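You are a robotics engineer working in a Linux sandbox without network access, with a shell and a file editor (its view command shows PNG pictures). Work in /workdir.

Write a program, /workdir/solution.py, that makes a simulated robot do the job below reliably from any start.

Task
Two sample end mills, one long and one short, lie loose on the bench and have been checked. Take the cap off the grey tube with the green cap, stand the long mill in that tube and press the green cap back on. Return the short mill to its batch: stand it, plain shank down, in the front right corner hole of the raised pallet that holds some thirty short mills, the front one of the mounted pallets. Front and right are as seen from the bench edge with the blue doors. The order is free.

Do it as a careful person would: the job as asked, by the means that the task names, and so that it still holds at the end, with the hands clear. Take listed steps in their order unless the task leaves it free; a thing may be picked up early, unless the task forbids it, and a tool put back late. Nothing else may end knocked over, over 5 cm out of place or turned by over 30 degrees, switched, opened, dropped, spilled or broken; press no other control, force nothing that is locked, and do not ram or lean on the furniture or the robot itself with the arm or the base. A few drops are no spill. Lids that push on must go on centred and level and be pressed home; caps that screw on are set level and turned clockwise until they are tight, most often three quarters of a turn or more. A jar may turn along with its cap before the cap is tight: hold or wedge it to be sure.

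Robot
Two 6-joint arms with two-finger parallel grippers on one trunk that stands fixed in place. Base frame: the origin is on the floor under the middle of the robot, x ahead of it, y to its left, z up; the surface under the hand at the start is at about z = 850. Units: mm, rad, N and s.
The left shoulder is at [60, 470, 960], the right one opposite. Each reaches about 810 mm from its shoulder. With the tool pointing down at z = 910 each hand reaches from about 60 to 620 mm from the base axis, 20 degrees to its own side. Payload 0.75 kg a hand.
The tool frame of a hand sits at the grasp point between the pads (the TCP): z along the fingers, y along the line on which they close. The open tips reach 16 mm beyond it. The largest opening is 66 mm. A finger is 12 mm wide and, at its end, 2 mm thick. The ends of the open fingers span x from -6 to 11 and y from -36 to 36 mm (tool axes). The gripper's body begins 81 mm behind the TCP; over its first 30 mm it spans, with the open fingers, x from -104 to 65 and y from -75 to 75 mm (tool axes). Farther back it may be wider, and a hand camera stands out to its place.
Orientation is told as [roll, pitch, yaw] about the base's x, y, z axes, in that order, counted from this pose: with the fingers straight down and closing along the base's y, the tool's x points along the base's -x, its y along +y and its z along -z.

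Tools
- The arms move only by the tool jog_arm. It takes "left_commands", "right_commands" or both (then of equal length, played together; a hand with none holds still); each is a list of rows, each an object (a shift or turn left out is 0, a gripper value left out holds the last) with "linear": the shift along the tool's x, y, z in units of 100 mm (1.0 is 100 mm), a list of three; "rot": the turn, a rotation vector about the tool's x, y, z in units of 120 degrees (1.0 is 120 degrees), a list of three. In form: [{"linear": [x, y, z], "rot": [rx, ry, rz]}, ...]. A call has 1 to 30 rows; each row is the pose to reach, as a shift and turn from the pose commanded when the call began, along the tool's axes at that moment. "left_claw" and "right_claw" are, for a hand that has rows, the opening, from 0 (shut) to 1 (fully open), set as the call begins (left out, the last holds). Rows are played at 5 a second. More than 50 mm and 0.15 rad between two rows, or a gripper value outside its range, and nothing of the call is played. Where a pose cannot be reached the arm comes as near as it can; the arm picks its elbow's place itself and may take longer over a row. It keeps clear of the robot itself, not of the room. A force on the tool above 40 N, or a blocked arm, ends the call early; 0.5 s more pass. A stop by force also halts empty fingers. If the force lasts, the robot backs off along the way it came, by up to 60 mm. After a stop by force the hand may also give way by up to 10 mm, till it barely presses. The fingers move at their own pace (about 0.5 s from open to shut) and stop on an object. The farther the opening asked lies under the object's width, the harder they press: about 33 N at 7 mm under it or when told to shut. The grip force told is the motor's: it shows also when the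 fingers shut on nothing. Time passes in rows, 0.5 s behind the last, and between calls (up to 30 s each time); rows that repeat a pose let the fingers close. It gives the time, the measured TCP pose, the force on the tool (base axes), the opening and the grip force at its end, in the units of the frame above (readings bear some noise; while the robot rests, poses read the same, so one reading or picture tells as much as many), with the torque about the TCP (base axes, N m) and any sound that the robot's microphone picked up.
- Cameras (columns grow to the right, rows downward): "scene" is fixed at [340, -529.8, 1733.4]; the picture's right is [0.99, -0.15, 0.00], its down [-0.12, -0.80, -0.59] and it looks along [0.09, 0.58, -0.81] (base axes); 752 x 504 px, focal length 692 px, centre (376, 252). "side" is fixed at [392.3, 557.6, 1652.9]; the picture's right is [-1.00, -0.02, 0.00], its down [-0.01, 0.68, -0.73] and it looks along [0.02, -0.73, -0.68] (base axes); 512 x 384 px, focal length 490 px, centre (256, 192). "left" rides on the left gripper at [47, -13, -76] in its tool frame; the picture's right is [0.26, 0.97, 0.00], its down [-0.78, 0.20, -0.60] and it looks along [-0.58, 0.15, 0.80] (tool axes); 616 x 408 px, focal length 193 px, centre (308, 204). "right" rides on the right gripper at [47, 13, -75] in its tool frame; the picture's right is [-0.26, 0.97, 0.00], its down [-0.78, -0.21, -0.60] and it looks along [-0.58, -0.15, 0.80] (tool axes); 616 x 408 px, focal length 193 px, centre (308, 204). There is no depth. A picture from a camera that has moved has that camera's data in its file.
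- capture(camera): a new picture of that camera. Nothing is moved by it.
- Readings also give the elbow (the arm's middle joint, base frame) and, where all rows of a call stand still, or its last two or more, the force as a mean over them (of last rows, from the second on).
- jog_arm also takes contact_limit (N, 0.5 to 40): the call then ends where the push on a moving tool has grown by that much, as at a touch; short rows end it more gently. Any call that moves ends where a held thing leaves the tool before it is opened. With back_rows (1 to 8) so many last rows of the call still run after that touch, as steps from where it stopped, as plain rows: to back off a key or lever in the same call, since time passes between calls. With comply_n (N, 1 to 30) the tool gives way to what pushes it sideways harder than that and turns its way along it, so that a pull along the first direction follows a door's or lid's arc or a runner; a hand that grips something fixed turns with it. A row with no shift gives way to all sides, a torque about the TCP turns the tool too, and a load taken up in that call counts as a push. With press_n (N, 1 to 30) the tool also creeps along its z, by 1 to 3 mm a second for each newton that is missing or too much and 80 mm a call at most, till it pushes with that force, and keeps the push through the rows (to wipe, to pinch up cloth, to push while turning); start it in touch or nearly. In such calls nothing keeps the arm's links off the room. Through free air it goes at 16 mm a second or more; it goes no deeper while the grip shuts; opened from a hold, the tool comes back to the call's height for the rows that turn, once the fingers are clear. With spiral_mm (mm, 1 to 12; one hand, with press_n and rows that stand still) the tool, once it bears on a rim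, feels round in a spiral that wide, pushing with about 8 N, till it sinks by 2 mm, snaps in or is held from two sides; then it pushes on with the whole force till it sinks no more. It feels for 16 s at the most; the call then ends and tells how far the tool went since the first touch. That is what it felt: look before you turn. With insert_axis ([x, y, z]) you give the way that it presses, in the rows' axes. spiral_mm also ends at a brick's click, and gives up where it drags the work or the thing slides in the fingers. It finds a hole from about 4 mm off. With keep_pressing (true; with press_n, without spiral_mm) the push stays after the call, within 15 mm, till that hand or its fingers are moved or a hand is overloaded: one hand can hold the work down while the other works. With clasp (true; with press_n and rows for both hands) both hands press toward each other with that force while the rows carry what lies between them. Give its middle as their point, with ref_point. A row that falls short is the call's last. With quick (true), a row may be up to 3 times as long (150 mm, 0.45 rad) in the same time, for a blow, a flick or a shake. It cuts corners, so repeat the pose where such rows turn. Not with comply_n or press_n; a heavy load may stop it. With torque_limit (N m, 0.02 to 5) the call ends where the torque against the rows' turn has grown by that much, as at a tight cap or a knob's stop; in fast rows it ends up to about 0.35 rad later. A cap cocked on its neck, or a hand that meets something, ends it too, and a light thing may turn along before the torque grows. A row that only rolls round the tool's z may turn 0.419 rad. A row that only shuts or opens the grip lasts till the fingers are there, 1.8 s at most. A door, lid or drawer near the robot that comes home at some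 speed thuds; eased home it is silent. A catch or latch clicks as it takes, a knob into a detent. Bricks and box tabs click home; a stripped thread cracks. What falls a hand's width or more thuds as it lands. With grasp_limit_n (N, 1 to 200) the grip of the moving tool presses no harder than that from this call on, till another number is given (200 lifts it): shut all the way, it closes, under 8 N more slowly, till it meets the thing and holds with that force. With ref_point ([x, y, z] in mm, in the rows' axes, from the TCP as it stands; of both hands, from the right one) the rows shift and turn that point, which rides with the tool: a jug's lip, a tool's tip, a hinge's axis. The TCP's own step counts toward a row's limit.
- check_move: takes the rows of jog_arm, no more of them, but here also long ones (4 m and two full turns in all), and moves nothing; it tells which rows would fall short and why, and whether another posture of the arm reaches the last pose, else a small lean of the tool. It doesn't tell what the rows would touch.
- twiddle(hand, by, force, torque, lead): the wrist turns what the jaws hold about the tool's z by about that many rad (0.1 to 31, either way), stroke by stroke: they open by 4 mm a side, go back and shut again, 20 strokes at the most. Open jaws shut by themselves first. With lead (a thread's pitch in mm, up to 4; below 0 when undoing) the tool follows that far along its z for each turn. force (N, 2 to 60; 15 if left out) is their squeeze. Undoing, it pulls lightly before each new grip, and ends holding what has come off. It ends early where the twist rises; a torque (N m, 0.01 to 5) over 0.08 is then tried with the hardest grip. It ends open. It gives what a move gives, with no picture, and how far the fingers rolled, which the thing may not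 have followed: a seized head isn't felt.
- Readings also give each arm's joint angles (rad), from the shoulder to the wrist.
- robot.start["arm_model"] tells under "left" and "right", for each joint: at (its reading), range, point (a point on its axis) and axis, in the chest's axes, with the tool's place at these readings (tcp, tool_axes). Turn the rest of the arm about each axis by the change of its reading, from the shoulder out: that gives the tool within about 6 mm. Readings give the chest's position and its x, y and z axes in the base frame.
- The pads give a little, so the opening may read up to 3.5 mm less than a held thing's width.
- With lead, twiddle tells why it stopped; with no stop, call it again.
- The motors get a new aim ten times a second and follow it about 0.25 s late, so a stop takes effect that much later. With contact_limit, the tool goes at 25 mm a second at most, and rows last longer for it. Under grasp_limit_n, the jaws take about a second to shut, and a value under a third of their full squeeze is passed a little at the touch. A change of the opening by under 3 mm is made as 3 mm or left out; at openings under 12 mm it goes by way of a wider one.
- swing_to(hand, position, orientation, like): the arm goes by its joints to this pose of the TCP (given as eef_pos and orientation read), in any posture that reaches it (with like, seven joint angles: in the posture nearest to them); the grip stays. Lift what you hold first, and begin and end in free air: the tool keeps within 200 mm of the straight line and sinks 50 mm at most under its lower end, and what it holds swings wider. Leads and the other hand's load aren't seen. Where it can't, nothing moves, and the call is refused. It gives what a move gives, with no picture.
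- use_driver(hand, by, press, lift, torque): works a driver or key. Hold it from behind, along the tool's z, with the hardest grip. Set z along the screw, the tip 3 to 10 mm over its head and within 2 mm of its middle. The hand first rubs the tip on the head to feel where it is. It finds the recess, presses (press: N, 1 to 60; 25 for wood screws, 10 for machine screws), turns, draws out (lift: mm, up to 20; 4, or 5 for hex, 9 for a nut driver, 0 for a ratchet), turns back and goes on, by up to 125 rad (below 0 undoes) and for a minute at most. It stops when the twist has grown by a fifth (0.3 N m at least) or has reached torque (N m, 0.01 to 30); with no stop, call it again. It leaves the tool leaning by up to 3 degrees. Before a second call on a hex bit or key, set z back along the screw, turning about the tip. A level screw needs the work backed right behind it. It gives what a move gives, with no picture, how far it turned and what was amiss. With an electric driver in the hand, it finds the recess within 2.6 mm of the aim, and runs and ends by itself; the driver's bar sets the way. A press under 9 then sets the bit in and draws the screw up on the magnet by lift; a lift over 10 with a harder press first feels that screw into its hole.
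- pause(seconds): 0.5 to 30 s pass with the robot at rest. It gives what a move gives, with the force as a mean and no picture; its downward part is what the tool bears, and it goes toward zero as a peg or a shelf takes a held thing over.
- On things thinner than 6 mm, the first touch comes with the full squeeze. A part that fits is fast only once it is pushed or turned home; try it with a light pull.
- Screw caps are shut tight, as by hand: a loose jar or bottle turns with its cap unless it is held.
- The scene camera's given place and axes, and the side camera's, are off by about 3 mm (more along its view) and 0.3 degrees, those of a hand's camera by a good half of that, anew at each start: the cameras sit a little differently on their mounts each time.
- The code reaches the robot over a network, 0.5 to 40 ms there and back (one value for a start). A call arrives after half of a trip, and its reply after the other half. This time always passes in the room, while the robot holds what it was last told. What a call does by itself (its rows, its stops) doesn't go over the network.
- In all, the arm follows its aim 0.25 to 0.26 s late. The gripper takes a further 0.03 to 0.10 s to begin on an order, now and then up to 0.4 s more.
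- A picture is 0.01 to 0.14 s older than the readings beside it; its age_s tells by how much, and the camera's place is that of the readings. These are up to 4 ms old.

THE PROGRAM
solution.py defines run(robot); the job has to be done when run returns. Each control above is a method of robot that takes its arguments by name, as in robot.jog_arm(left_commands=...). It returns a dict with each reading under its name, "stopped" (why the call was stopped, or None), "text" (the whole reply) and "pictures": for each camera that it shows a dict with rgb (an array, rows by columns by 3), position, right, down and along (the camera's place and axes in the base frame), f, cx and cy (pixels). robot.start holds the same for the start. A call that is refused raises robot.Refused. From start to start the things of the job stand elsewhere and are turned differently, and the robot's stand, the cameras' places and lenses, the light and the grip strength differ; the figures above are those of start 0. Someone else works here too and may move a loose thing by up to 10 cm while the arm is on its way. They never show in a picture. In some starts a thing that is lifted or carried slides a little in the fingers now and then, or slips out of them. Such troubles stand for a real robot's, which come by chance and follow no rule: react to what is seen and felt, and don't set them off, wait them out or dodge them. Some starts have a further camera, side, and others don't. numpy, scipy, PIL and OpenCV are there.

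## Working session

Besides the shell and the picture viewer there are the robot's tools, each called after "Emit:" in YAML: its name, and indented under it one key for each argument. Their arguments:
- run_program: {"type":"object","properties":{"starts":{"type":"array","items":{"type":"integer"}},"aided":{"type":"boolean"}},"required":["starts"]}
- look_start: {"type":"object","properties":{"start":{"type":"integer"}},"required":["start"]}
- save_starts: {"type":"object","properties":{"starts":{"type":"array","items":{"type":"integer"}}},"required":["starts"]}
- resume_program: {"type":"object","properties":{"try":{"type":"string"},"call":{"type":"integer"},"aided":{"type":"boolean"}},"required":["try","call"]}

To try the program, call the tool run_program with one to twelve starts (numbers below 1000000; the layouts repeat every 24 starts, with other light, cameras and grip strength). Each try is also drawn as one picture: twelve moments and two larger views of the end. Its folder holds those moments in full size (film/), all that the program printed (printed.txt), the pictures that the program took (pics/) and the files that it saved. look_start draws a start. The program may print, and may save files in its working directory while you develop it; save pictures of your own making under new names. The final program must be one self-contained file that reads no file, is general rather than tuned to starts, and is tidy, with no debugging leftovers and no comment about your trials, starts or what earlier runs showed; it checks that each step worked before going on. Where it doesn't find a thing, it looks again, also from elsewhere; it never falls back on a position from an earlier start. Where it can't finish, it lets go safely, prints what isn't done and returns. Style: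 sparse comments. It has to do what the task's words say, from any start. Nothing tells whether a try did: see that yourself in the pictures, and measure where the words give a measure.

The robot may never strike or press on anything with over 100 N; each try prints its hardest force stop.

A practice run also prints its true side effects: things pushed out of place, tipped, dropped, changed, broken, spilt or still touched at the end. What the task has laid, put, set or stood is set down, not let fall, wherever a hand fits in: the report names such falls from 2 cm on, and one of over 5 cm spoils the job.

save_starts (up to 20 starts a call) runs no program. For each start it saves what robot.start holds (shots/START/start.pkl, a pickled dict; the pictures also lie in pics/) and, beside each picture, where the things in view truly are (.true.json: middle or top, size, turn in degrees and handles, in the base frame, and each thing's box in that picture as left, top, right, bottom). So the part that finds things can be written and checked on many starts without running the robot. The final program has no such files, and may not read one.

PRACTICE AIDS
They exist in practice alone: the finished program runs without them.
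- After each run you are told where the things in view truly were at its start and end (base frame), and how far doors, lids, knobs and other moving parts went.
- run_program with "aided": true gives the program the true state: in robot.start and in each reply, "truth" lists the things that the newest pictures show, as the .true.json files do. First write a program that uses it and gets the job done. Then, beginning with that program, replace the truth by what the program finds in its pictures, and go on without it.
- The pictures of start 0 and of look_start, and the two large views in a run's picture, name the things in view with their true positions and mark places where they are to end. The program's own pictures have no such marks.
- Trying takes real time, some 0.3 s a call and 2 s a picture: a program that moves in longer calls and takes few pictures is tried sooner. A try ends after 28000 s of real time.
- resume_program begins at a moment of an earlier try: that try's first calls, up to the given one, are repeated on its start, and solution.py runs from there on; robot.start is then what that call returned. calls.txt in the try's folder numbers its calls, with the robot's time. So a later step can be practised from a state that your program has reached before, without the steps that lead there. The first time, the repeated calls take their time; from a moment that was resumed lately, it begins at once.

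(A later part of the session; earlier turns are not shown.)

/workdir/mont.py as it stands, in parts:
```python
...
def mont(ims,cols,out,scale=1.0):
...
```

Emit:
run_program:
  starts: [100,101,102,103,104,105]

```text
start 100: the program ran to its end; ended at 409 s after 331 calls; force stops 0; side effects: none; picture: runs/032_start100/film.png
truly, at the start (base frame, mm): long tool tube middle [367.0, -61.0, 917.0], turned 101.0 degrees; long sample mill middle [341.0, 150.0, 855.0], turned -90.0 degrees; tube top [367.0, -61.0, 854.0], turned 101.0 degrees; short sample mill middle [360.0, -120.0, 855.0], turned -90.0 degrees; front pallet front right hole top [631.0, -107.0, 977.0], turned -90.0 degrees; tube cap middle [367.0, -61.0, 980.0], turned 101.0 degrees; tube cap middle [350.0, 570.0, 940.0], turned -90.0 degrees; tube cap middle [350.0, 650.0, 940.0], turned -90.0 degrees; short tool tube middle [350.0, 570.0, 897.0], turned -90.0 degrees; short tool tube middle [350.0, 650.0, 897.0], turned -90.0 degrees; axis carriage middle [554.0, 710.0, 1313.0], slid to 0.0 (shut 0.0, open 490.0); short end mill middle [631.0, -47.0, 1021.0], turned 157.0 degrees; short end mill middle [631.0, -27.0, 1021.0], turned -108.0 degrees; short end mill middle [631.0, -7.0, 1021.0], turned 136.0 degrees; short end mill middle [651.0, -46.0, 1021.0], turned -174.0 degrees; measure key middle [610.0, 330.0, 889.0], slid to -0.0 (shut 0.0, open 4.0)
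truly, at the end (base frame, mm): long tool tube middle [369.0, -61.0, 917.0], turned 101.0 degrees; long sample mill middle [368.0, -63.0, 918.0], turned -69.0 degrees; tube top [369.0, -61.0, 854.0], turned 101.0 degrees; short sample mill middle [632.0, -107.0, 1021.0], turned 120.0 degrees; front pallet front right hole top [631.0, -107.0, 977.0], turned -90.0 degrees; tube cap middle [350.0, 570.0, 940.0], turned -90.0 degrees; short tool tube middle [350.0, 570.0, 897.0], turned -90.0 degrees; tube cap middle [350.0, 650.0, 940.0], turned -90.0 degrees; short tool tube middle [350.0, 650.0, 897.0], turned -90.0 degrees; axis carriage middle [554.0, 710.0, 1313.0], slid to 0.0 (shut 0.0, open 490.0); measure key middle [610.0, 330.0, 889.0], slid to -0.0 (shut 0.0, open 4.0); tube cap middle [369.0, -61.0, 980.0], turned 101.0 degrees; gauge probe middle [666.0, 346.0, 897.0], slid to 0.0 (shut 0.0, open 80.0); tool pallet middle [650.0, -340.0, 870.0], turned -90.0 degrees
truly, parts that move: axis carriage slides from 0 (shut) to 490 (open) mm: 0 at the start, 0 to 0 on the way, 0 at the end; measure key slides from 0 (shut) to 4 (open) mm: -0 at the start, -0 to -0 on the way, -0 at the end; gauge probe slides from 0 (shut) to 80 (open) mm: 0 at the start, 0 to 0 on the way, 0 at the end
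the long mill is not where it was

start 101: the program ran to its end; ended at 418 s after 342 calls; force stops 0; side effects: none; picture: runs/032_start101/film.png
truly, at the start (base frame, mm): long tool tube middle [333.0, 101.0, 917.0], turned 69.0 degrees; long sample mill middle [341.0, 200.0, 855.0], turned -90.0 degrees; tube top [333.0, 101.0, 854.0], turned 69.0 degrees; short sample mill middle [360.0, -70.0, 855.0], turned -90.0 degrees; front pallet front right hole top [631.0, -57.0, 977.0], turned -90.0 degrees; tube cap middle [333.0, 101.0, 980.0], turned 69.0 degrees; short end mill middle [631.0, 3.0, 1021.0], turned 157.0 degrees; short end mill middle [631.0, 23.0, 1021.0], turned -108.0 degrees; short end mill middle [631.0, 43.0, 1021.0], turned 136.0 degrees; short end mill middle [651.0, 4.0, 1021.0], turned -174.0 degrees; short end mill middle [651.0, 23.0, 1021.0], turned 79.0 degrees; short end mill middle [651.0, 43.0, 1021.0], turned 82.0 degrees; short end mill middle [671.0, 3.0, 1021.0], turned -128.0 degrees; short end mill middle [671.0, 23.0, 1021.0], turned 44.0 degrees; short end mill middle [671.0, 43.0, 1021.0], turned 147.0 degrees; short end mill middle [691.0, -17.0, 1021.0], turned 159.0 degrees
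truly, at the end (base frame, mm): long tool tube middle [332.0, 96.0, 917.0], turned 73.0 degrees; long sample mill middle [331.0, 92.0, 918.0], turned 39.0 degrees; tube top [332.0, 96.0, 854.0], turned 73.0 degrees; short sample mill middle [631.0, -57.0, 1021.0], turned 123.0 degrees; front pallet front right hole top [631.0, -57.0, 977.0], turned -90.0 degrees; tube cap middle [350.0, 620.0, 940.0], turned -90.0 degrees; short tool tube middle [350.0, 620.0, 897.0], turned -90.0 degrees; tube cap middle [332.0, 96.0, 980.0], turned 70.0 degrees; tube cap middle [350.0, 700.0, 940.0], turned -90.0 degrees; measure key middle [610.0, 380.0, 889.0], slid to -0.0 (shut 0.0, open 4.0); short tool tube middle [350.0, 700.0, 897.0], turned -90.0 degrees; gauge probe middle [666.0, 396.0, 897.0], slid to 0.0 (shut 0.0, open 80.0); pulse key middle [596.0, -625.0, 909.0], slid to -0.0 (shut 0.0, open 4.0)
truly, parts that move: measure key slides from 0 (shut) to 4 (open) mm: -0 at the start, -0 to -0 on the way, -0 at the end; pulse key slides from 0 (shut) to 4 (open) mm: -0 at the start, -0 to -0 on the way, -0 at the end; gauge probe slides from 0 (shut) to 80 (open) mm: 0 at the start, 0 to 0 on the way, 0 at the end

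start 102: the program ran to its end; ended at 416 s after 334 calls; force stops 0; side effects: none; picture: runs/032_start102/film.png
truly, at the start (base frame, mm): long tool tube middle [461.0, 75.0, 917.0], turned 86.0 degrees; long sample mill middle [341.0, 200.0, 855.0], turned -90.0 degrees; tube top [461.0, 75.0, 854.0], turned 86.0 degrees; short sample mill middle [360.0, -70.0, 855.0], turned -90.0 degrees; front pallet front right hole top [631.0, -57.0, 977.0], turned -90.0 degrees; tube cap middle [461.0, 75.0, 980.0], turned 86.0 degrees; short end mill middle [631.0, 43.0, 1021.0], turned 136.0 degrees; short end mill middle [631.0, 3.0, 1021.0], turned 157.0 degrees; short end mill middle [631.0, 23.0, 1021.0], turned -108.0 degrees; short end mill middle [651.0, 43.0, 1021.0], turned 82.0 degrees; short end mill middle [651.0, 23.0, 1021.0], turned 79.0 degrees; short end mill middle [651.0, 4.0, 1021.0], turned -174.0 degrees; short end mill middle [671.0, 43.0, 1021.0], turned 147.0 degrees; short end mill middle [671.0, 23.0, 1021.0], turned 44.0 degrees; short end mill middle [671.0, 3.0, 1021.0], turned -128.0 degrees; short end mill middle [691.0, 43.0, 1021.0], turned 86.0 degrees
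truly, at the end (base frame, mm): long tool tube middle [464.0, 76.0, 917.0], turned 87.0 degrees; long sample mill middle [466.0, 77.0, 918.0], turned 45.0 degrees; tube top [464.0, 76.0, 854.0], turned 87.0 degrees; short sample mill middle [632.0, -56.0, 1021.0], turned 121.0 degrees; front pallet front right hole top [631.0, -57.0, 977.0], turned -90.0 degrees; tube cap middle [350.0, 620.0, 940.0], turned -90.0 degrees; short tool tube middle [350.0, 620.0, 897.0], turned -90.0 degrees; measure key middle [610.0, 380.0, 889.0], slid to -0.0 (shut 0.0, open 4.0); tube cap middle [464.0, 76.0, 980.0], turned 88.0 degrees; short tool tube middle [350.0, 700.0, 897.0], turned -90.0 degrees; pulse key middle [596.0, -625.0, 909.0], slid to -0.0 (shut 0.0, open 4.0); gauge probe middle [666.0, 396.0, 897.0], slid to 0.0 (shut 0.0, open 80.0)
truly, parts that move: measure key slides from 0 (shut) to 4 (open) mm: -0 at the start, -0 to -0 on the way, -0 at the end; pulse key slides from 0 (shut) to 4 (open) mm: -0 at the start, -0 to -0 on the way, -0 at the end; gauge probe slides from 0 (shut) to 80 (open) mm: 0 at the start, 0 to 0 on the way, 0 at the end

start 103: the program ran to its end; ended at 438 s after 345 calls; force stops 0; side effects: none; picture: runs/032_start103/film.png
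truly, at the start (base frame, mm): long tool tube middle [384.0, -17.0, 917.0], turned -22.0 degrees; long sample mill middle [391.0, 150.0, 855.0], turned -90.0 degrees; tube top [384.0, -17.0, 854.0], turned -22.0 degrees; short sample mill middle [411.0, -120.0, 855.0], turned -90.0 degrees; front pallet front right hole top [681.0, -107.0, 977.0], turned -90.0 degrees; tube cap middle [384.0, -17.0, 980.0], turned -22.0 degrees
truly, at the end (base frame, mm): long tool tube middle [385.0, -16.0, 917.0], turned -22.0 degrees; long sample mill middle [385.0, -17.0, 918.0], turned 17.0 degrees; tube top [385.0, -16.0, 854.0], turned -22.0 degrees; short sample mill middle [681.0, -106.0, 1021.0], turned 132.0 degrees; front pallet front right hole top [681.0, -106.0, 977.0], turned -90.0 degrees; tube cap middle [400.0, 570.0, 940.0], turned -90.0 degrees; short tool tube middle [400.0, 570.0, 897.0], turned -90.0 degrees; tube cap middle [400.0, 650.0, 940.0], turned -90.0 degrees; short tool tube middle [400.0, 650.0, 897.0], turned -90.0 degrees; measure key middle [660.0, 330.0, 889.0], slid to -0.0 (shut 0.0, open 4.0); tube cap middle [385.0, -16.0, 980.0], turned -23.0 degrees
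truly, parts that move: measure key slides from 0 (shut) to 4 (open) mm: -0 at the start, -0 to -0 on the way, -0 at the end; axis carriage slides from 0 (shut) to 490 (open) mm: 0 at the start, 0 to 0 on the way, 0 at the end; gauge probe slides from 0 (shut) to 80 (open) mm: 0 at the start, 0 to 0 on the way, 0 at the end
the long mill was not seen in the fingers

start 104: the program ran to its end; ended at 485 s after 396 calls; force stops 0; side effects: none; picture: runs/032_start104/film.png
truly, at the start (base frame, mm): long tool tube middle [312.0, -61.0, 917.0], turned 94.0 degrees; long sample mill middle [291.0, 100.0, 855.0], turned -90.0 degrees; tube top [312.0, -61.0, 854.0], turned 94.0 degrees; short sample mill middle [311.0, -170.0, 855.0], turned -90.0 degrees; front pallet front right hole top [581.0, -157.0, 977.0], turned -90.0 degrees; tube cap middle [312.0, -61.0, 980.0], turned 94.0 degrees; tube cap middle [300.0, 520.0, 940.0], turned -90.0 degrees; tube cap middle [300.0, 600.0, 940.0], turned -90.0 degrees; short tool tube middle [300.0, 520.0, 897.0], turned -90.0 degrees; short tool tube middle [300.0, 600.0, 897.0], turned -90.0 degrees; axis carriage middle [504.0, 660.0, 1313.0], slid to 0.0 (shut 0.0, open 490.0); short end mill middle [581.0, -96.0, 1021.0], turned 157.0 degrees; short end mill middle [581.0, -77.0, 1021.0], turned -108.0 degrees; short end mill middle [581.0, -57.0, 1021.0], turned 136.0 degrees; short end mill middle [601.0, -96.0, 1021.0], turned -174.0 degrees; short end mill middle [601.0, -77.0, 1021.0], turned 79.0 degrees
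truly, at the end (base frame, mm): long tool tube middle [315.0, -63.0, 917.0], turned 95.0 degrees; long sample mill middle [315.0, -62.0, 918.0], turned 41.0 degrees; tube top [315.0, -63.0, 854.0], turned 95.0 degrees; short sample mill middle [580.0, -157.0, 1021.0], turned 111.0 degrees; front pallet front right hole top [581.0, -156.0, 977.0], turned -90.0 degrees; tube cap middle [300.0, 520.0, 940.0], turned -90.0 degrees; tube cap middle [300.0, 600.0, 940.0], turned -90.0 degrees; axis carriage middle [504.0, 660.0, 1313.0], slid to 0.0 (shut 0.0, open 490.0); measure key middle [560.0, 280.0, 889.0], slid to -0.0 (shut 0.0, open 4.0); tool pallet middle [600.0, -390.0, 870.0], turned -90.0 degrees; tube cap middle [315.0, -63.0, 980.0], turned 91.0 degrees; gauge probe middle [616.0, 296.0, 897.0], slid to 0.0 (shut 0.0, open 80.0); short end mill middle [581.0, -96.0, 1021.0], turned 157.0 degrees; short end mill middle [601.0, -96.0, 1021.0], turned -174.0 degrees; short end mill middle [581.0, -77.0, 1021.0], turned -108.0 degrees; short end mill middle [641.0, -117.0, 1021.0], turned 159.0 degrees
truly, parts that move: axis carriage slides from 0 (shut) to 490 (open) mm: 0 at the start, 0 to 0 on the way, 0 at the end; gauge probe slides from 0 (shut) to 80 (open) mm: 0 at the start, 0 to 0 on the way, 0 at the end; measure key slides from 0 (shut) to 4 (open) mm: -0 at the start, -0 to -0 on the way, -0 at the end
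the left arm was stopped: stopped in row 12 (left hand): the held thing left the tool; the commanded pose is now the measured one

start 105: the program ran to its end; ended at 398 s after 325 calls; force stops 0; side effects: none; picture: runs/032_start105/film.png
truly, at the start (base frame, mm): long tool tube middle [324.0, 29.0, 917.0], turned -66.0 degrees; long sample mill middle [341.0, 150.0, 855.0], turned -90.0 degrees; tube top [324.0, 29.0, 854.0], turned -66.0 degrees; short sample mill middle [360.0, -120.0, 855.0], turned -90.0 degrees; front pallet front right hole top [631.0, -107.0, 977.0], turned -90.0 degrees; tube cap middle [324.0, 29.0, 980.0], turned -66.0 degrees; short end mill middle [631.0, -47.0, 1021.0], turned 157.0 degrees; short end mill middle [631.0, -27.0, 1021.0], turned -108.0 degrees; short end mill middle [631.0, -7.0, 1021.0], turned 136.0 degrees; short end mill middle [651.0, -46.0, 1021.0], turned -174.0 degrees; short end mill middle [651.0, -27.0, 1021.0], turned 79.0 degrees; short end mill middle [651.0, -7.0, 1021.0], turned 82.0 degrees; short end mill middle [671.0, -47.0, 1021.0], turned -128.0 degrees; short end mill middle [671.0, -27.0, 1021.0], turned 44.0 degrees; short end mill middle [671.0, -7.0, 1021.0], turned 147.0 degrees; short end mill middle [691.0, -67.0, 1021.0], turned 159.0 degrees
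truly, at the end (base frame, mm): long tool tube middle [322.0, 30.0, 917.0], turned -73.0 degrees; long sample mill middle [324.0, 29.0, 918.0], turned 16.0 degrees; tube top [322.0, 30.0, 854.0], turned -73.0 degrees; short sample mill middle [631.0, -106.0, 1021.0], turned 133.0 degrees; front pallet front right hole top [631.0, -107.0, 977.0], turned -90.0 degrees; tube cap middle [350.0, 570.0, 940.0], turned -90.0 degrees; short tool tube middle [350.0, 570.0, 897.0], turned -90.0 degrees; tube cap middle [350.0, 650.0, 940.0], turned -90.0 degrees; short tool tube middle [350.0, 650.0, 897.0], turned -90.0 degrees; measure key middle [610.0, 330.0, 889.0], slid to -0.0 (shut 0.0, open 4.0); tube cap middle [322.0, 30.0, 980.0], turned -67.0 degrees; gauge probe middle [666.0, 346.0, 897.0], slid to 0.0 (shut 0.0, open 80.0); tool pallet middle [650.0, -340.0, 870.0], turned -90.0 degrees
truly, parts that move: measure key slides from 0 (shut) to 4 (open) mm: -0 at the start, -0 to -0 on the way, -0 at the end; axis carriage slides from 0 (shut) to 490 (open) mm: 0 at the start, 0 to 0 on the way, 0 at the end; gauge probe slides from 0 (shut) to 80 (open) mm: 0 at the start, 0 to 0 on the way, 0 at the end; pulse key slides from 0 (shut) to 4 (open) mm: -0 at the start, -0 to -0 on the way, -0 at the end
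```

View /workdir/runs/032_start104/film.png

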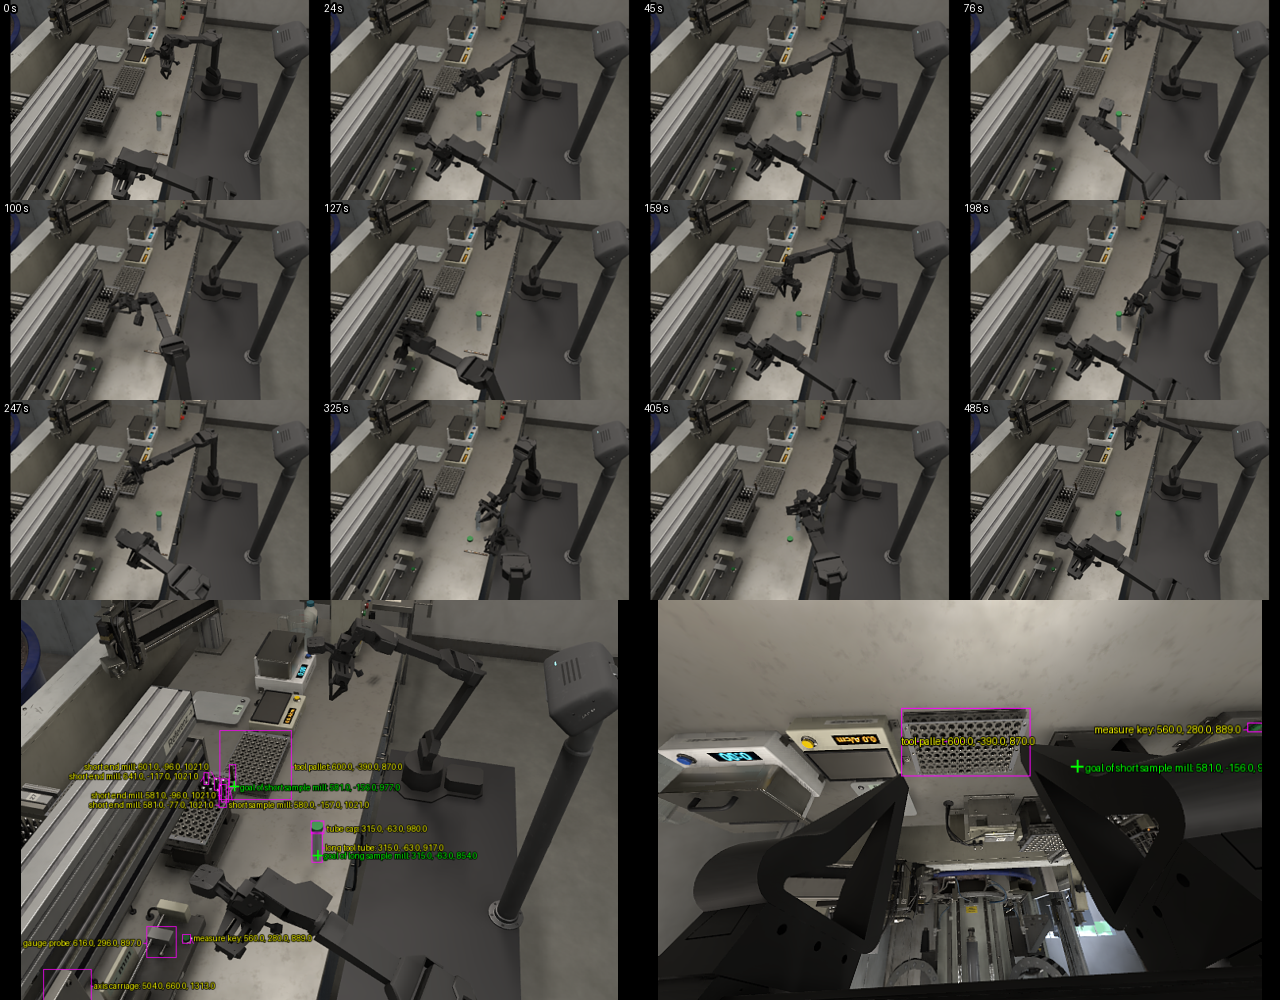

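```bash
cd /workdir && for s in 100 101 102 103 104 105; do echo "== $s"; cat runs/032_start$s/printed.txt; done; ls runs/032_start104; tail -3 runs/032_start104/calls.txt | cut -c1-200
```

```text
== 100
the long mill is not where it was
== 101
== 102
== 103
the long mill was not seen in the fingers
== 104
the left arm was stopped: stopped in row 12 (left hand): the held thing left the tool; the commanded pose is now the measured one
== 105
calls.txt
film
film.png
pics
printed.txt
solution.py
394 483.1 s swing_to
395 484.6 s swing_to
396 485.3 s jog_arm
```

Emit:
run_program:
  starts: [106,107,108,109,110,111,112,113,114,115,116,117]

```text
start 106: the program ran to its end; ended at 387 s after 315 calls; force stops 0; side effects: none; picture: runs/033_start106/film.png
truly, at the start (base frame, mm): long tool tube middle [450.0, 17.0, 917.0], turned -41.0 degrees; long sample mill middle [391.0, 150.0, 855.0], turned -90.0 degrees; tube top [450.0, 17.0, 854.0], turned -41.0 degrees; short sample mill middle [411.0, -120.0, 855.0], turned -90.0 degrees; front pallet front right hole top [681.0, -107.0, 977.0], turned -90.0 degrees; tube cap middle [450.0, 17.0, 980.0], turned -41.0 degrees; short end mill middle [681.0, -46.0, 1021.0], turned 157.0 degrees
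truly, at the end (base frame, mm): long tool tube middle [448.0, 16.0, 917.0], turned -39.0 degrees; long sample mill middle [450.0, 13.0, 918.0], turned 42.0 degrees; tube top [448.0, 16.0, 854.0], turned -39.0 degrees; short sample mill middle [682.0, -106.0, 1021.0], turned 116.0 degrees; front pallet front right hole top [681.0, -106.0, 977.0], turned -90.0 degrees; tube cap middle [400.0, 570.0, 940.0], turned -90.0 degrees; short tool tube middle [400.0, 570.0, 897.0], turned -90.0 degrees; tube cap middle [400.0, 650.0, 940.0], turned -90.0 degrees; short tool tube middle [400.0, 650.0, 897.0], turned -90.0 degrees; measure key middle [660.0, 330.0, 889.0], slid to -0.0 (shut 0.0, open 4.0)
truly, parts that move: measure key slides from 0 (shut) to 4 (open) mm: -0 at the start, -0 to -0 on the way, -0 at the end; gauge probe slides from 0 (shut) to 80 (open) mm: 0 at the start, 0 to 0 on the way, 0 at the end

start 107: the program ran to its end; ended at 420 s after 350 calls; force stops 0; side effects: none; picture: runs/033_start107/film.png
truly, at the start (base frame, mm): long tool tube middle [520.0, 1.0, 917.0], turned 145.0 degrees; long sample mill middle [341.0, 150.0, 855.0], turned -90.0 degrees; tube top [520.0, 1.0, 854.0], turned 145.0 degrees; short sample mill middle [360.0, -120.0, 855.0], turned -90.0 degrees; front pallet front right hole top [631.0, -107.0, 977.0], turned -90.0 degrees; tube cap middle [520.0, 1.0, 980.0], turned 145.0 degrees; short end mill middle [631.0, -7.0, 1021.0], turned 136.0 degrees; short end mill middle [631.0, -27.0, 1021.0], turned -108.0 degrees; short end mill middle [631.0, -47.0, 1021.0], turned 157.0 degrees; short end mill middle [651.0, -7.0, 1021.0], turned 82.0 degrees; short end mill middle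 [651.0, -27.0, 1021.0], turned 79.0 degrees; short end mill middle [651.0, -46.0, 1021.0], turned -174.0 degrees; short end mill middle [671.0, -7.0, 1021.0], turned 147.0 degrees; short end mill middle [671.0, -27.0, 1021.0], turned 44.0 degrees; short end mill middle [671.0, -47.0, 1021.0], turned -128.0 degrees; short end mill middle [691.0, -7.0, 1021.0], turned 86.0 degrees
truly, at the end (base frame, mm): long tool tube middle [526.0, 3.0, 917.0], turned 144.0 degrees; long sample mill middle [524.0, -2.0, 918.0], turned 59.0 degrees; tube top [526.0, 3.0, 854.0], turned 144.0 degrees; short sample mill middle [631.0, -106.0, 1021.0], turned 123.0 degrees; front pallet front right hole top [631.0, -107.0, 977.0], turned -90.0 degrees; tube cap middle [350.0, 570.0, 940.0], turned -90.0 degrees; short tool tube middle [350.0, 570.0, 897.0], turned -90.0 degrees; tube cap middle [350.0, 650.0, 940.0], turned -90.0 degrees; short tool tube middle [350.0, 650.0, 897.0], turned -90.0 degrees; measure key middle [610.0, 330.0, 889.0], slid to -0.0 (shut 0.0, open 4.0); gauge probe middle [666.0, 346.0, 897.0], slid to 0.0 (shut 0.0, open 80.0); tool pallet middle [650.0, -340.0, 870.0], turned -90.0 degrees
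truly, parts that move: measure key slides from 0 (shut) to 4 (open) mm: -0 at the start, -0 to -0 on the way, -0 at the end; gauge probe slides from 0 (shut) to 80 (open) mm: 0 at the start, 0 to 0 on the way, 0 at the end
the long mill is not where it was

start 108: the program ran to its end; ended at 384 s after 318 calls; force stops 0; side effects: none; picture: runs/033_start108/film.png
truly, at the start (base frame, mm): long tool tube middle [428.0, 2.0, 917.0], turned -141.0 degrees; long sample mill middle [341.0, 150.0, 855.0], turned -90.0 degrees; tube top [428.0, 2.0, 854.0], turned -141.0 degrees; short sample mill middle [360.0, -120.0, 855.0], turned -90.0 degrees; front pallet front right hole top [631.0, -107.0, 977.0], turned -90.0 degrees; tube cap middle [428.0, 2.0, 980.0], turned -141.0 degrees; short end mill middle [631.0, -7.0, 1021.0], turned 136.0 degrees; short end mill middle [631.0, -47.0, 1021.0], turned 157.0 degrees; short end mill middle [631.0, -27.0, 1021.0], turned -108.0 degrees; short end mill middle [651.0, -7.0, 1021.0], turned 82.0 degrees; short end mill middle [651.0, -46.0, 1021.0], turned -174.0 degrees; short end mill middle [651.0, -27.0, 1021.0], turned 79.0 degrees; short end mill middle [671.0, -7.0, 1021.0], turned 147.0 degrees; short end mill middle [671.0, -47.0, 1021.0], turned -128.0 degrees; short end mill middle [671.0, -27.0, 1021.0], turned 44.0 degrees
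truly, at the end (base frame, mm): long tool tube middle [425.0, 3.0, 917.0], turned -141.0 degrees; long sample mill middle [428.0, 1.0, 918.0], turned 37.0 degrees; tube top [425.0, 3.0, 854.0], turned -141.0 degrees; short sample mill middle [632.0, -106.0, 1021.0], turned 131.0 degrees; front pallet front right hole top [631.0, -107.0, 977.0], turned -90.0 degrees; measure key middle [610.0, 330.0, 889.0], slid to -0.0 (shut 0.0, open 4.0); gauge probe middle [666.0, 346.0, 897.0], slid to 0.0 (shut 0.0, open 80.0); tool pallet middle [650.0, -340.0, 870.0], turned -90.0 degrees
truly, parts that move: measure key slides from 0 (shut) to 4 (open) mm: -0 at the start, -0 to -0 on the way, -0 at the end; gauge probe slides from 0 (shut) to 80 (open) mm: 0 at the start, 0 to 0 on the way, 0 at the end

start 109: the program ran to its end; ended at 515 s after 404 calls; force stops 0; side effects: none; picture: runs/033_start109/film.png
truly, at the start (base frame, mm): long tool tube middle [571.0, 128.0, 917.0], turned 143.0 degrees; long sample mill middle [391.0, 150.0, 855.0], turned -90.0 degrees; tube top [571.0, 128.0, 854.0], turned 143.0 degrees; short sample mill middle [410.0, -120.0, 855.0], turned -90.0 degrees; front pallet front right hole top [681.0, -107.0, 977.0], turned -90.0 degrees; tube cap middle [400.0, 650.0, 940.0], turned -90.0 degrees; tube cap middle [400.0, 570.0, 940.0], turned -90.0 degrees; short tool tube middle [400.0, 650.0, 897.0], turned -90.0 degrees; short tool tube middle [400.0, 570.0, 897.0], turned -90.0 degrees; air valve middle [409.0, 925.0, 1000.0], turned to 90.0 degrees (shut 0.0, open 90.0); axis carriage middle [604.0, 710.0, 1313.0], slid to 0.0 (shut 0.0, open 490.0); tube cap middle [571.0, 128.0, 980.0],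 turned 143.0 degrees; short end mill middle [681.0, -47.0, 1021.0], turned 157.0 degrees; short end mill middle [681.0, -27.0, 1021.0], turned -108.0 degrees; short end mill middle [681.0, -7.0, 1021.0], turned 136.0 degrees
truly, at the end (base frame, mm): long tool tube middle [571.0, 129.0, 917.0], turned 145.0 degrees; long sample mill middle [570.0, 127.0, 918.0], turned 52.0 degrees; tube top [571.0, 129.0, 854.0], turned 145.0 degrees; short sample mill middle [682.0, -107.0, 1021.0], turned 117.0 degrees; front pallet front right hole top [681.0, -107.0, 977.0], turned -90.0 degrees; tube cap middle [400.0, 570.0, 940.0], turned -90.0 degrees; short tool tube middle [400.0, 570.0, 897.0], turned -90.0 degrees; tube cap middle [400.0, 650.0, 940.0], turned -90.0 degrees; short tool tube middle [400.0, 650.0, 897.0], turned -90.0 degrees; tube cap middle [571.0, 129.0, 980.0], turned 145.0 degrees; axis carriage middle [604.0, 710.0, 1313.0], slid to 0.0 (shut 0.0, open 490.0); measure key middle [660.0, 330.0, 889.0], slid to -0.0 (shut 0.0, open 4.0)
truly, parts that move: air valve turns from 0 (shut) to 90 (open) degrees: 90 at the start, 90 to 90 on the way, 90 at the end; axis carriage slides from 0 (shut) to 490 (open) mm: 0 at the start, 0 to 0 on the way, 0 at the end; measure key slides from 0 (shut) to 4 (open) mm: -0 at the start, -0 to -0 on the way, -0 at the end; gauge probe slides from 0 (shut) to 80 (open) mm: 0 at the start, 0 to 0 on the way, 0 at the end

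start 110: the program ran to its end; ended at 433 s after 349 calls; force stops 0; side effects: none; picture: runs/033_start110/film.png
truly, at the start (base frame, mm): long tool tube middle [521.0, 55.0, 917.0], turned 105.0 degrees; long sample mill middle [391.0, 150.0, 855.0], turned -90.0 degrees; tube top [521.0, 55.0, 854.0], turned 105.0 degrees; short sample mill middle [410.0, -120.0, 855.0], turned -90.0 degrees; front pallet front right hole top [681.0, -107.0, 977.0], turned -90.0 degrees; tube cap middle [521.0, 55.0, 980.0], turned 105.0 degrees; short end mill middle [681.0, -47.0, 1021.0], turned 157.0 degrees; short end mill middle [681.0, -27.0, 1021.0], turned -108.0 degrees; short end mill middle [681.0, -7.0, 1021.0], turned 136.0 degrees
truly, at the end (base frame, mm): long tool tube middle [522.0, 53.0, 917.0], turned 108.0 degrees; long sample mill middle [523.0, 55.0, 918.0], turned 57.0 degrees; tube top [522.0, 53.0, 854.0], turned 108.0 degrees; short sample mill middle [682.0, -107.0, 1021.0], turned -151.0 degrees; front pallet front right hole top [681.0, -107.0, 977.0], turned -90.0 degrees; tube cap middle [400.0, 570.0, 940.0], turned -90.0 degrees; short tool tube middle [400.0, 570.0, 897.0], turned -90.0 degrees; tube cap middle [400.0, 650.0, 940.0], turned -90.0 degrees; short tool tube middle [400.0, 650.0, 897.0], turned -90.0 degrees; measure key middle [660.0, 330.0, 889.0], slid to -0.0 (shut 0.0, open 4.0); tube cap middle [522.0, 54.0, 980.0], turned 105.0 degrees
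truly, parts that move: measure key slides from 0 (shut) to 4 (open) mm: -0 at the start, -0 to -0 on the way, -0 at the end; gauge probe slides from 0 (shut) to 80 (open) mm: 0 at the start, 0 to 0 on the way, 0 at the end
the short mill is not where it was

start 111: the program ran to its end; ended at 437 s after 347 calls; force stops 0; side effects: none; picture: runs/033_start111/film.png
truly, at the start (base frame, mm): long tool tube middle [456.0, -78.0, 917.0], turned 87.0 degrees; long sample mill middle [291.0, 150.0, 855.0], turned -90.0 degrees; tube top [456.0, -78.0, 854.0], turned 87.0 degrees; short sample mill middle [311.0, -120.0, 855.0], turned -90.0 degrees; front pallet front right hole top [581.0, -107.0, 977.0], turned -90.0 degrees; tube cap middle [456.0, -78.0, 980.0], turned 87.0 degrees; short end mill middle [581.0, -7.0, 1021.0], turned 136.0 degrees; short end mill middle [581.0, -27.0, 1021.0], turned -108.0 degrees; short end mill middle [581.0, -46.0, 1021.0], turned 157.0 degrees; short end mill middle [601.0, -6.0, 1021.0], turned 82.0 degrees; short end mill middle [601.0, -27.0, 1021.0], turned 79.0 degrees; short end mill middle [601.0, -46.0, 1021.0], turned -174.0 degrees; short end mill middle [621.0, -7.0, 1021.0], turned 147.0 degrees; short end mill middle [621.0, -26.0, 1021.0], turned 44.0 degrees; short end mill middle [621.0, -46.0, 1021.0], turned -128.0 degrees; short end mill middle [641.0, -7.0, 1021.0], turned 86.0 degrees
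truly, at the end (base frame, mm): long tool tube middle [454.0, -76.0, 917.0], turned 87.0 degrees; long sample mill middle [457.0, -78.0, 918.0], turned 43.0 degrees; tube top [454.0, -76.0, 854.0], turned 87.0 degrees; short sample mill middle [581.0, -107.0, 1021.0], turned 110.0 degrees; front pallet front right hole top [581.0, -106.0, 977.0], turned -90.0 degrees; tube cap middle [300.0, 570.0, 940.0], turned -90.0 degrees; short tool tube middle [300.0, 570.0, 897.0], turned -90.0 degrees; tube cap middle [300.0, 650.0, 940.0], turned -90.0 degrees; measure key middle [560.0, 330.0, 889.0], slid to -0.0 (shut 0.0, open 4.0); short tool tube middle [300.0, 650.0, 897.0], turned -90.0 degrees; gauge probe middle [616.0, 346.0, 897.0], slid to 0.0 (shut 0.0, open 80.0); tube cap middle [454.0, -76.0, 980.0], turned 88.0 degrees; tool pallet middle [600.0, -340.0, 870.0], turned -90.0 degrees; pulse key middle [546.0, -675.0, 909.0], slid to -0.0 (shut 0.0, open 4.0)
truly, parts that move: measure key slides from 0 (shut) to 4 (open) mm: -0 at the start, -0 to -0 on the way, -0 at the end; gauge probe slides from 0 (shut) to 80 (open) mm: 0 at the start, 0 to 0 on the way, 0 at the end; pulse key slides from 0 (shut) to 4 (open) mm: -0 at the start, -0 to -0 on the way, -0 at the end

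start 112: the program ran to its end; ended at 441 s after 361 calls; force stops 0; side effects: none; picture: runs/033_start112/film.png
truly, at the start (base frame, mm): long tool tube middle [278.0, 2.0, 917.0], turned 107.0 degrees; long sample mill middle [291.0, 150.0, 855.0], turned -90.0 degrees; tube top [278.0, 2.0, 854.0], turned 107.0 degrees; short sample mill middle [310.0, -120.0, 855.0], turned -90.0 degrees; front pallet front right hole top [581.0, -107.0, 977.0], turned -90.0 degrees; tube cap middle [278.0, 2.0, 980.0], turned 107.0 degrees; short end mill middle [581.0, -47.0, 1021.0], turned 157.0 degrees; short end mill middle [581.0, -27.0, 1021.0], turned -108.0 degrees; short end mill middle [581.0, -7.0, 1021.0], turned 136.0 degrees; short end mill middle [601.0, -46.0, 1021.0], turned -174.0 degrees; short end mill middle [601.0, -27.0, 1021.0], turned 79.0 degrees; short end mill middle [601.0, -7.0, 1021.0], turned 82.0 degrees; short end mill middle [621.0, -47.0, 1021.0], turned -128.0 degrees; short end mill middle [621.0, -27.0, 1021.0], turned 44.0 degrees; short end mill middle [621.0, -7.0, 1021.0], turned 147.0 degrees; short end mill middle [641.0, -67.0, 1021.0], turned 159.0 degrees
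truly, at the end (base frame, mm): long tool tube middle [279.0, 1.0, 917.0], turned 106.0 degrees; long sample mill middle [278.0, -4.0, 918.0], turned 96.0 degrees; tube top [279.0, 1.0, 854.0], turned 106.0 degrees; short sample mill middle [582.0, -106.0, 1021.0], turned 113.0 degrees; front pallet front right hole top [581.0, -107.0, 977.0], turned -90.0 degrees; tube cap middle [300.0, 570.0, 940.0], turned -90.0 degrees; short tool tube middle [300.0, 570.0, 897.0], turned -90.0 degrees; tube cap middle [300.0, 650.0, 940.0], turned -90.0 degrees; measure key middle [560.0, 330.0, 889.0], slid to -0.0 (shut 0.0, open 4.0); short tool tube middle [300.0, 650.0, 897.0], turned -90.0 degrees; gauge probe middle [616.0, 346.0, 897.0], slid to 0.0 (shut 0.0, open 80.0); tool pallet middle [600.0, -340.0, 870.0], turned -90.0 degrees; pulse key middle [546.0, -675.0, 909.0], slid to -0.0 (shut 0.0, open 4.0)
truly, parts that move: measure key slides from 0 (shut) to 4 (open) mm: -0 at the start, -0 to -0 on the way, -0 at the end; gauge probe slides from 0 (shut) to 80 (open) mm: 0 at the start, 0 to 0 on the way, 0 at the end; axis carriage slides from 0 (shut) to 490 (open) mm: 0 at the start, 0 to 0 on the way, 0 at the end; pulse key slides from 0 (shut) to 4 (open) mm: -0 at the start, -0 to -0 on the way, -0 at the end
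the long mill is not where it was

start 113: the program ran to its end; ended at 419 s after 348 calls; force stops 0; side effects: none; picture: runs/033_start113/film.png
truly, at the start (base frame, mm): long tool tube middle [443.0, 173.0, 917.0], turned -133.0 degrees; long sample mill middle [341.0, 200.0, 855.0], turned -90.0 degrees; tube top [443.0, 173.0, 854.0], turned -133.0 degrees; short sample mill middle [361.0, -70.0, 855.0], turned -90.0 degrees; front pallet front right hole top [631.0, -57.0, 977.0], turned -90.0 degrees; tube cap middle [443.0, 173.0, 980.0], turned -133.0 degrees; short end mill middle [631.0, 43.0, 1021.0], turned 136.0 degrees; short end mill middle [631.0, 23.0, 1021.0], turned -108.0 degrees; short end mill middle [631.0, 4.0, 1021.0], turned 157.0 degrees; short end mill middle [651.0, 44.0, 1021.0], turned 82.0 degrees; short end mill middle [651.0, 23.0, 1021.0], turned 79.0 degrees; short end mill middle [651.0, 4.0, 1021.0], turned -174.0 degrees; pulse key middle [596.0, -625.0, 909.0], slid to -0.0 (shut 0.0, open 4.0); short end mill middle [671.0, 43.0, 1021.0], turned 147.0 degrees; short end mill middle [671.0, 24.0, 1021.0], turned 44.0 degrees; short end mill middle [671.0, 4.0, 1021.0], turned -128.0 degrees
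truly, at the end (base frame, mm): long tool tube middle [441.0, 172.0, 917.0], turned -134.0 degrees; long sample mill middle [444.0, 175.0, 918.0], turned 62.0 degrees; tube top [441.0, 172.0, 854.0], turned -134.0 degrees; short sample mill middle [631.0, -56.0, 1021.0], turned -43.0 degrees; front pallet front right hole top [631.0, -56.0, 977.0], turned -90.0 degrees; tube cap middle [350.0, 620.0, 940.0], turned -90.0 degrees; tube cap middle [441.0, 172.0, 980.0], turned -134.0 degrees; short tool tube middle [350.0, 620.0, 897.0], turned -90.0 degrees; tube cap middle [350.0, 700.0, 940.0], turned -90.0 degrees; measure key middle [610.0, 380.0, 889.0], slid to -0.0 (shut 0.0, open 4.0); short tool tube middle [350.0, 700.0, 897.0], turned -90.0 degrees; pulse key middle [596.0, -625.0, 909.0], slid to -0.0 (shut 0.0, open 4.0); gauge probe middle [666.0, 396.0, 897.0], slid to 0.0 (shut 0.0, open 80.0)
truly, parts that move: pulse key slides from 0 (shut) to 4 (open) mm: -0 at the start, -0 to -0 on the way, -0 at the end; measure key slides from 0 (shut) to 4 (open) mm: -0 at the start, -0 to -0 on the way, -0 at the end; gauge probe slides from 0 (shut) to 80 (open) mm: 0 at the start, 0 to 0 on the way, 0 at the end; axis carriage slides from 0 (shut) to 490 (open) mm: 0 at the start, 0 to 0 on the way, 0 at the end
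the right arm was stopped: stopped in row 8 (right hand): the held thing left the tool; the commanded pose is now the measured one

start 114: the program ran to its end; ended at 395 s after 317 calls; force stops 0; side effects: none; picture: runs/033_start114/film.png
truly, at the start (base frame, mm): long tool tube middle [525.0, 123.0, 917.0], turned -148.0 degrees; long sample mill middle [391.0, 150.0, 855.0], turned -90.0 degrees; tube top [525.0, 123.0, 854.0], turned -148.0 degrees; short sample mill middle [411.0, -120.0, 855.0], turned -90.0 degrees; front pallet front right hole top [681.0, -107.0, 977.0], turned -90.0 degrees; tube cap middle [525.0, 123.0, 980.0], turned -148.0 degrees; short end mill middle [681.0, -46.0, 1021.0], turned 157.0 degrees; short end mill middle [681.0, -27.0, 1021.0], turned -108.0 degrees; short end mill middle [681.0, -7.0, 1021.0], turned 136.0 degrees; tube cap middle [400.0, 570.0, 940.0], turned -90.0 degrees
truly, at the end (base frame, mm): long tool tube middle [526.0, 119.0, 917.0], turned -147.0 degrees; long sample mill middle [528.0, 122.0, 918.0], turned 45.0 degrees; tube top [526.0, 119.0, 854.0], turned -147.0 degrees; short sample mill middle [681.0, -106.0, 1021.0], turned 128.0 degrees; front pallet front right hole top [681.0, -106.0, 977.0], turned -90.0 degrees; tube cap middle [400.0, 570.0, 940.0], turned -90.0 degrees; short tool tube middle [400.0, 570.0, 897.0], turned -90.0 degrees; tube cap middle [400.0, 650.0, 940.0], turned -90.0 degrees; short tool tube middle [400.0, 650.0, 897.0], turned -90.0 degrees; tube cap middle [526.0, 119.0, 980.0], turned -146.0 degrees; measure key middle [660.0, 330.0, 889.0], slid to -0.0 (shut 0.0, open 4.0)
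truly, parts that move: measure key slides from 0 (shut) to 4 (open) mm: -0 at the start, -0 to -0 on the way, -0 at the end; gauge probe slides from 0 (shut) to 80 (open) mm: 0 at the start, 0 to 0 on the way, 0 at the end

start 115: the program ran to its end; ended at 397 s after 322 calls; force stops 0; side effects: none; picture: runs/033_start115/film.png
truly, at the start (base frame, mm): long tool tube middle [511.0, 125.0, 917.0], turned -67.0 degrees; long sample mill middle [341.0, 200.0, 855.0], turned -90.0 degrees; tube top [511.0, 125.0, 854.0], turned -67.0 degrees; short sample mill middle [361.0, -70.0, 855.0], turned -90.0 degrees; front pallet front right hole top [631.0, -57.0, 977.0], turned -90.0 degrees; tube cap middle [511.0, 125.0, 980.0], turned -67.0 degrees; short end mill middle [631.0, 43.0, 1021.0], turned 136.0 degrees; pulse key middle [596.0, -625.0, 909.0], slid to -0.0 (shut 0.0, open 4.0); short end mill middle [631.0, 23.0, 1021.0], turned -108.0 degrees; short end mill middle [631.0, 4.0, 1021.0], turned 157.0 degrees; short end mill middle [651.0, 44.0, 1021.0], turned 82.0 degrees; short end mill middle [651.0, 23.0, 1021.0], turned 79.0 degrees; short end mill middle [651.0, 4.0, 1021.0], turned -174.0 degrees
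truly, at the end (base frame, mm): long tool tube middle [513.0, 127.0, 917.0], turned -66.0 degrees; long sample mill middle [511.0, 123.0, 918.0], turned 63.0 degrees; tube top [513.0, 127.0, 854.0], turned -66.0 degrees; short sample mill middle [631.0, -57.0, 1021.0], turned 111.0 degrees; front pallet front right hole top [631.0, -56.0, 977.0], turned -90.0 degrees; tube cap middle [350.0, 620.0, 940.0], turned -90.0 degrees; short tool tube middle [350.0, 620.0, 897.0], turned -90.0 degrees; tube cap middle [350.0, 700.0, 940.0], turned -90.0 degrees; tube cap middle [513.0, 127.0, 980.0], turned -64.0 degrees; measure key middle [610.0, 380.0, 889.0], slid to -0.0 (shut 0.0, open 4.0); short tool tube middle [350.0, 700.0, 897.0], turned -90.0 degrees; gauge probe middle [666.0, 396.0, 897.0], slid to 0.0 (shut 0.0, open 80.0); pulse key middle [596.0, -625.0, 909.0], slid to -0.0 (shut 0.0, open 4.0)
truly, parts that move: pulse key slides from 0 (shut) to 4 (open) mm: -0 at the start, -0 to -0 on the way, -0 at the end; measure key slides from 0 (shut) to 4 (open) mm: -0 at the start, -0 to -0 on the way, -0 at the end; gauge probe slides from 0 (shut) to 80 (open) mm: 0 at the start, 0 to 0 on the way, 0 at the end

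start 116: the program ran to its end; ended at 432 s after 354 calls; force stops 0; side effects: none; picture: runs/033_start116/film.png
truly, at the start (base frame, mm): long tool tube middle [264.0, 71.0, 917.0], turned -12.0 degrees; long sample mill middle [291.0, 150.0, 855.0], turned -90.0 degrees; tube top [264.0, 71.0, 854.0], turned -12.0 degrees; short sample mill middle [310.0, -120.0, 855.0], turned -90.0 degrees; front pallet front right hole top [581.0, -107.0, 977.0], turned -90.0 degrees; tube cap middle [264.0, 71.0, 980.0], turned -12.0 degrees; short end mill middle [581.0, -47.0, 1021.0], turned 157.0 degrees; short end mill middle [581.0, -27.0, 1021.0], turned -108.0 degrees; short end mill middle [581.0, -7.0, 1021.0], turned 136.0 degrees; short end mill middle [601.0, -46.0, 1021.0], turned -174.0 degrees; short end mill middle [601.0, -27.0, 1021.0], turned 79.0 degrees; short end mill middle [601.0, -7.0, 1021.0], turned 82.0 degrees; short end mill middle [621.0, -47.0, 1021.0], turned -128.0 degrees; short end mill middle [621.0, -27.0, 1021.0], turned 44.0 degrees; short end mill middle [621.0, -7.0, 1021.0], turned 147.0 degrees; short end mill middle [641.0, -67.0, 1021.0], turned 159.0 degrees
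truly, at the end (base frame, mm): long tool tube middle [265.0, 72.0, 917.0], turned -12.0 degrees; long sample mill middle [263.0, 67.0, 918.0], turned 26.0 degrees; tube top [265.0, 72.0, 854.0], turned -12.0 degrees; short sample mill middle [582.0, -106.0, 1021.0], turned 133.0 degrees; front pallet front right hole top [581.0, -107.0, 977.0], turned -90.0 degrees; tube cap middle [300.0, 570.0, 940.0], turned -90.0 degrees; short tool tube middle [300.0, 570.0, 897.0], turned -90.0 degrees; tube cap middle [300.0, 650.0, 940.0], turned -90.0 degrees; measure key middle [560.0, 330.0, 889.0], slid to -0.0 (shut 0.0, open 4.0); short tool tube middle [300.0, 650.0, 897.0], turned -90.0 degrees; gauge probe middle [616.0, 346.0, 897.0], slid to 0.0 (shut 0.0, open 80.0); tube cap middle [265.0, 72.0, 980.0], turned -14.0 degrees; tool pallet middle [600.0, -340.0, 870.0], turned -90.0 degrees; pulse key middle [546.0, -675.0, 909.0], slid to -0.0 (shut 0.0, open 4.0)
truly, parts that move: measure key slides from 0 (shut) to 4 (open) mm: -0 at the start, -0 to -0 on the way, -0 at the end; gauge probe slides from 0 (shut) to 80 (open) mm: 0 at the start, 0 to 0 on the way, 0 at the end; axis carriage slides from 0 (shut) to 490 (open) mm: 0 at the start, 0 to 0 on the way, 0 at the end; pulse key slides from 0 (shut) to 4 (open) mm: -0 at the start, -0 to -0 on the way, -0 at the end

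start 117: the program ran to its end; ended at 414 s after 334 calls; force stops 0; side effects: none; picture: runs/033_start117/film.png
truly, at the start (base frame, mm): long tool tube middle [415.0, -28.0, 917.0], turned -70.0 degrees; long sample mill middle [341.0, 100.0, 855.0], turned -90.0 degrees; tube top [415.0, -28.0, 854.0], turned -70.0 degrees; short sample mill middle [361.0, -170.0, 855.0], turned -90.0 degrees; front pallet front right hole top [631.0, -157.0, 977.0], turned -90.0 degrees; tube cap middle [415.0, -28.0, 980.0], turned -70.0 degrees; short end mill middle [631.0, -57.0, 1021.0], turned 136.0 degrees; short end mill middle [631.0, -96.0, 1021.0], turned 157.0 degrees; short end mill middle [631.0, -77.0, 1021.0], turned -108.0 degrees; short end mill middle [651.0, -56.0, 1021.0], turned 82.0 degrees; short end mill middle [651.0, -96.0, 1021.0], turned -174.0 degrees; short end mill middle [651.0, -77.0, 1021.0], turned 79.0 degrees; short end mill middle [671.0, -57.0, 1021.0], turned 147.0 degrees; short end mill middle [671.0, -96.0, 1021.0], turned -128.0 degrees; short end mill middle [671.0, -76.0, 1021.0], turned 44.0 degrees
truly, at the end (base frame, mm): long tool tube middle [416.0, -30.0, 917.0], turned -70.0 degrees; long sample mill middle [416.0, -30.0, 918.0], turned 80.0 degrees; tube top [416.0, -30.0, 854.0], turned -70.0 degrees; short sample mill middle [632.0, -157.0, 1021.0], turned 127.0 degrees; front pallet front right hole top [631.0, -156.0, 977.0], turned -90.0 degrees; tube cap middle [350.0, 520.0, 940.0], turned -90.0 degrees; tube cap middle [350.0, 600.0, 940.0], turned -90.0 degrees; short tool tube middle [350.0, 520.0, 897.0], turned -90.0 degrees; short tool tube middle [350.0, 600.0, 897.0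], turned -90.0 degrees; measure key middle [610.0, 280.0, 889.0], slid to -0.0 (shut 0.0, open 4.0); tube cap middle [416.0, -30.0, 980.0], turned -78.0 degrees; tool pallet middle [650.0, -390.0, 870.0], turned -90.0 degrees; gauge probe middle [666.0, 296.0, 897.0], slid to 0.0 (shut 0.0, open 80.0); short end mill middle [631.0, -96.0, 1021.0], turned 157.0 degrees
truly, parts that move: measure key slides from 0 (shut) to 4 (open) mm: -0 at the start, -0 to -0 on the way, -0 at the end; gauge probe slides from 0 (shut) to 80 (open) mm: 0 at the start, 0 to 0 on the way, 0 at the end
the long mill is not where it was
```

```bash
cd /workdir
ls runs/032_start103/pics | grep png | tail -30 | tr '\n' ' '; cat mont.py | head -30
```

```text
153_right.png 162_left.png 171_right.png 180_right.png 190_left.png 196_left.png 209_left.png 220_right.png 224_right.png 234_right.png 237_right.png 246_left.png 249_left.png 261_left.png 274_left.png 280_left.png 286_right.png 290_right.png 303_left.png 308_left.png 314_left.png 319_right.png 324_right.png 328_right.png 335_right.png 344_left.png 350_left.png 353_left.png 361_left.png 378_left.png import sys,cv2,numpy as np
def mont(ims,cols,out,scale=1.0):
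    h=max(i.shape[0] for i in ims); w=max(i.shape[1] for i in ims)
    rows=(len(ims)+cols-1)//cols
    M=np.zeros((rows*h,cols*w,3),np.uint8)
    for k,i in enumerate(ims):
        if i.ndim==2: i=cv2.cvtColor(i,cv2.COLOR_GRAY2BGR)
        M[k//cols*h:k//cols*h+i.shape[0],k%cols*w:k%cols*w+i.shape[1]]=i
    if scale!=1: M=cv2.resize(M,None,fx=scale,fy=scale,interpolation=cv2.INTER_AREA if scale<1 else cv2.INTER_CUBIC)
    cv2.imwrite(out,M)
if __name__=='__main__':
    out=sys.argv[1]; cols=int(sys.argv[2]); sc=float(sys.argv[3])
    mont([cv2.imread(f) for f in sys.argv[4:]],cols,out,sc)
```

```bash
cd /workdir && ls runs/033_start106/film && python - <<'EOF'
import cv2
from mont import mont
ims=[cv2.imread(f'runs/033_start{s}/film.png')[600:1000,0:640] for s in (106,107,108,112)]
mont(ims,2,'v/ends.png',1.2)
EOF
python mont.py v/m103.png 2 1.0 runs/032_start103/pics/{286,290,319,324,328,335}_right.png
```

```text
00_0s.png
01_24s.png
02_44s.png
03_68s.png
04_96s.png
05_121s.png
06_144s.png
07_179s.png
08_222s.png
09_274s.png
10_323s.png
11_387s.png
```

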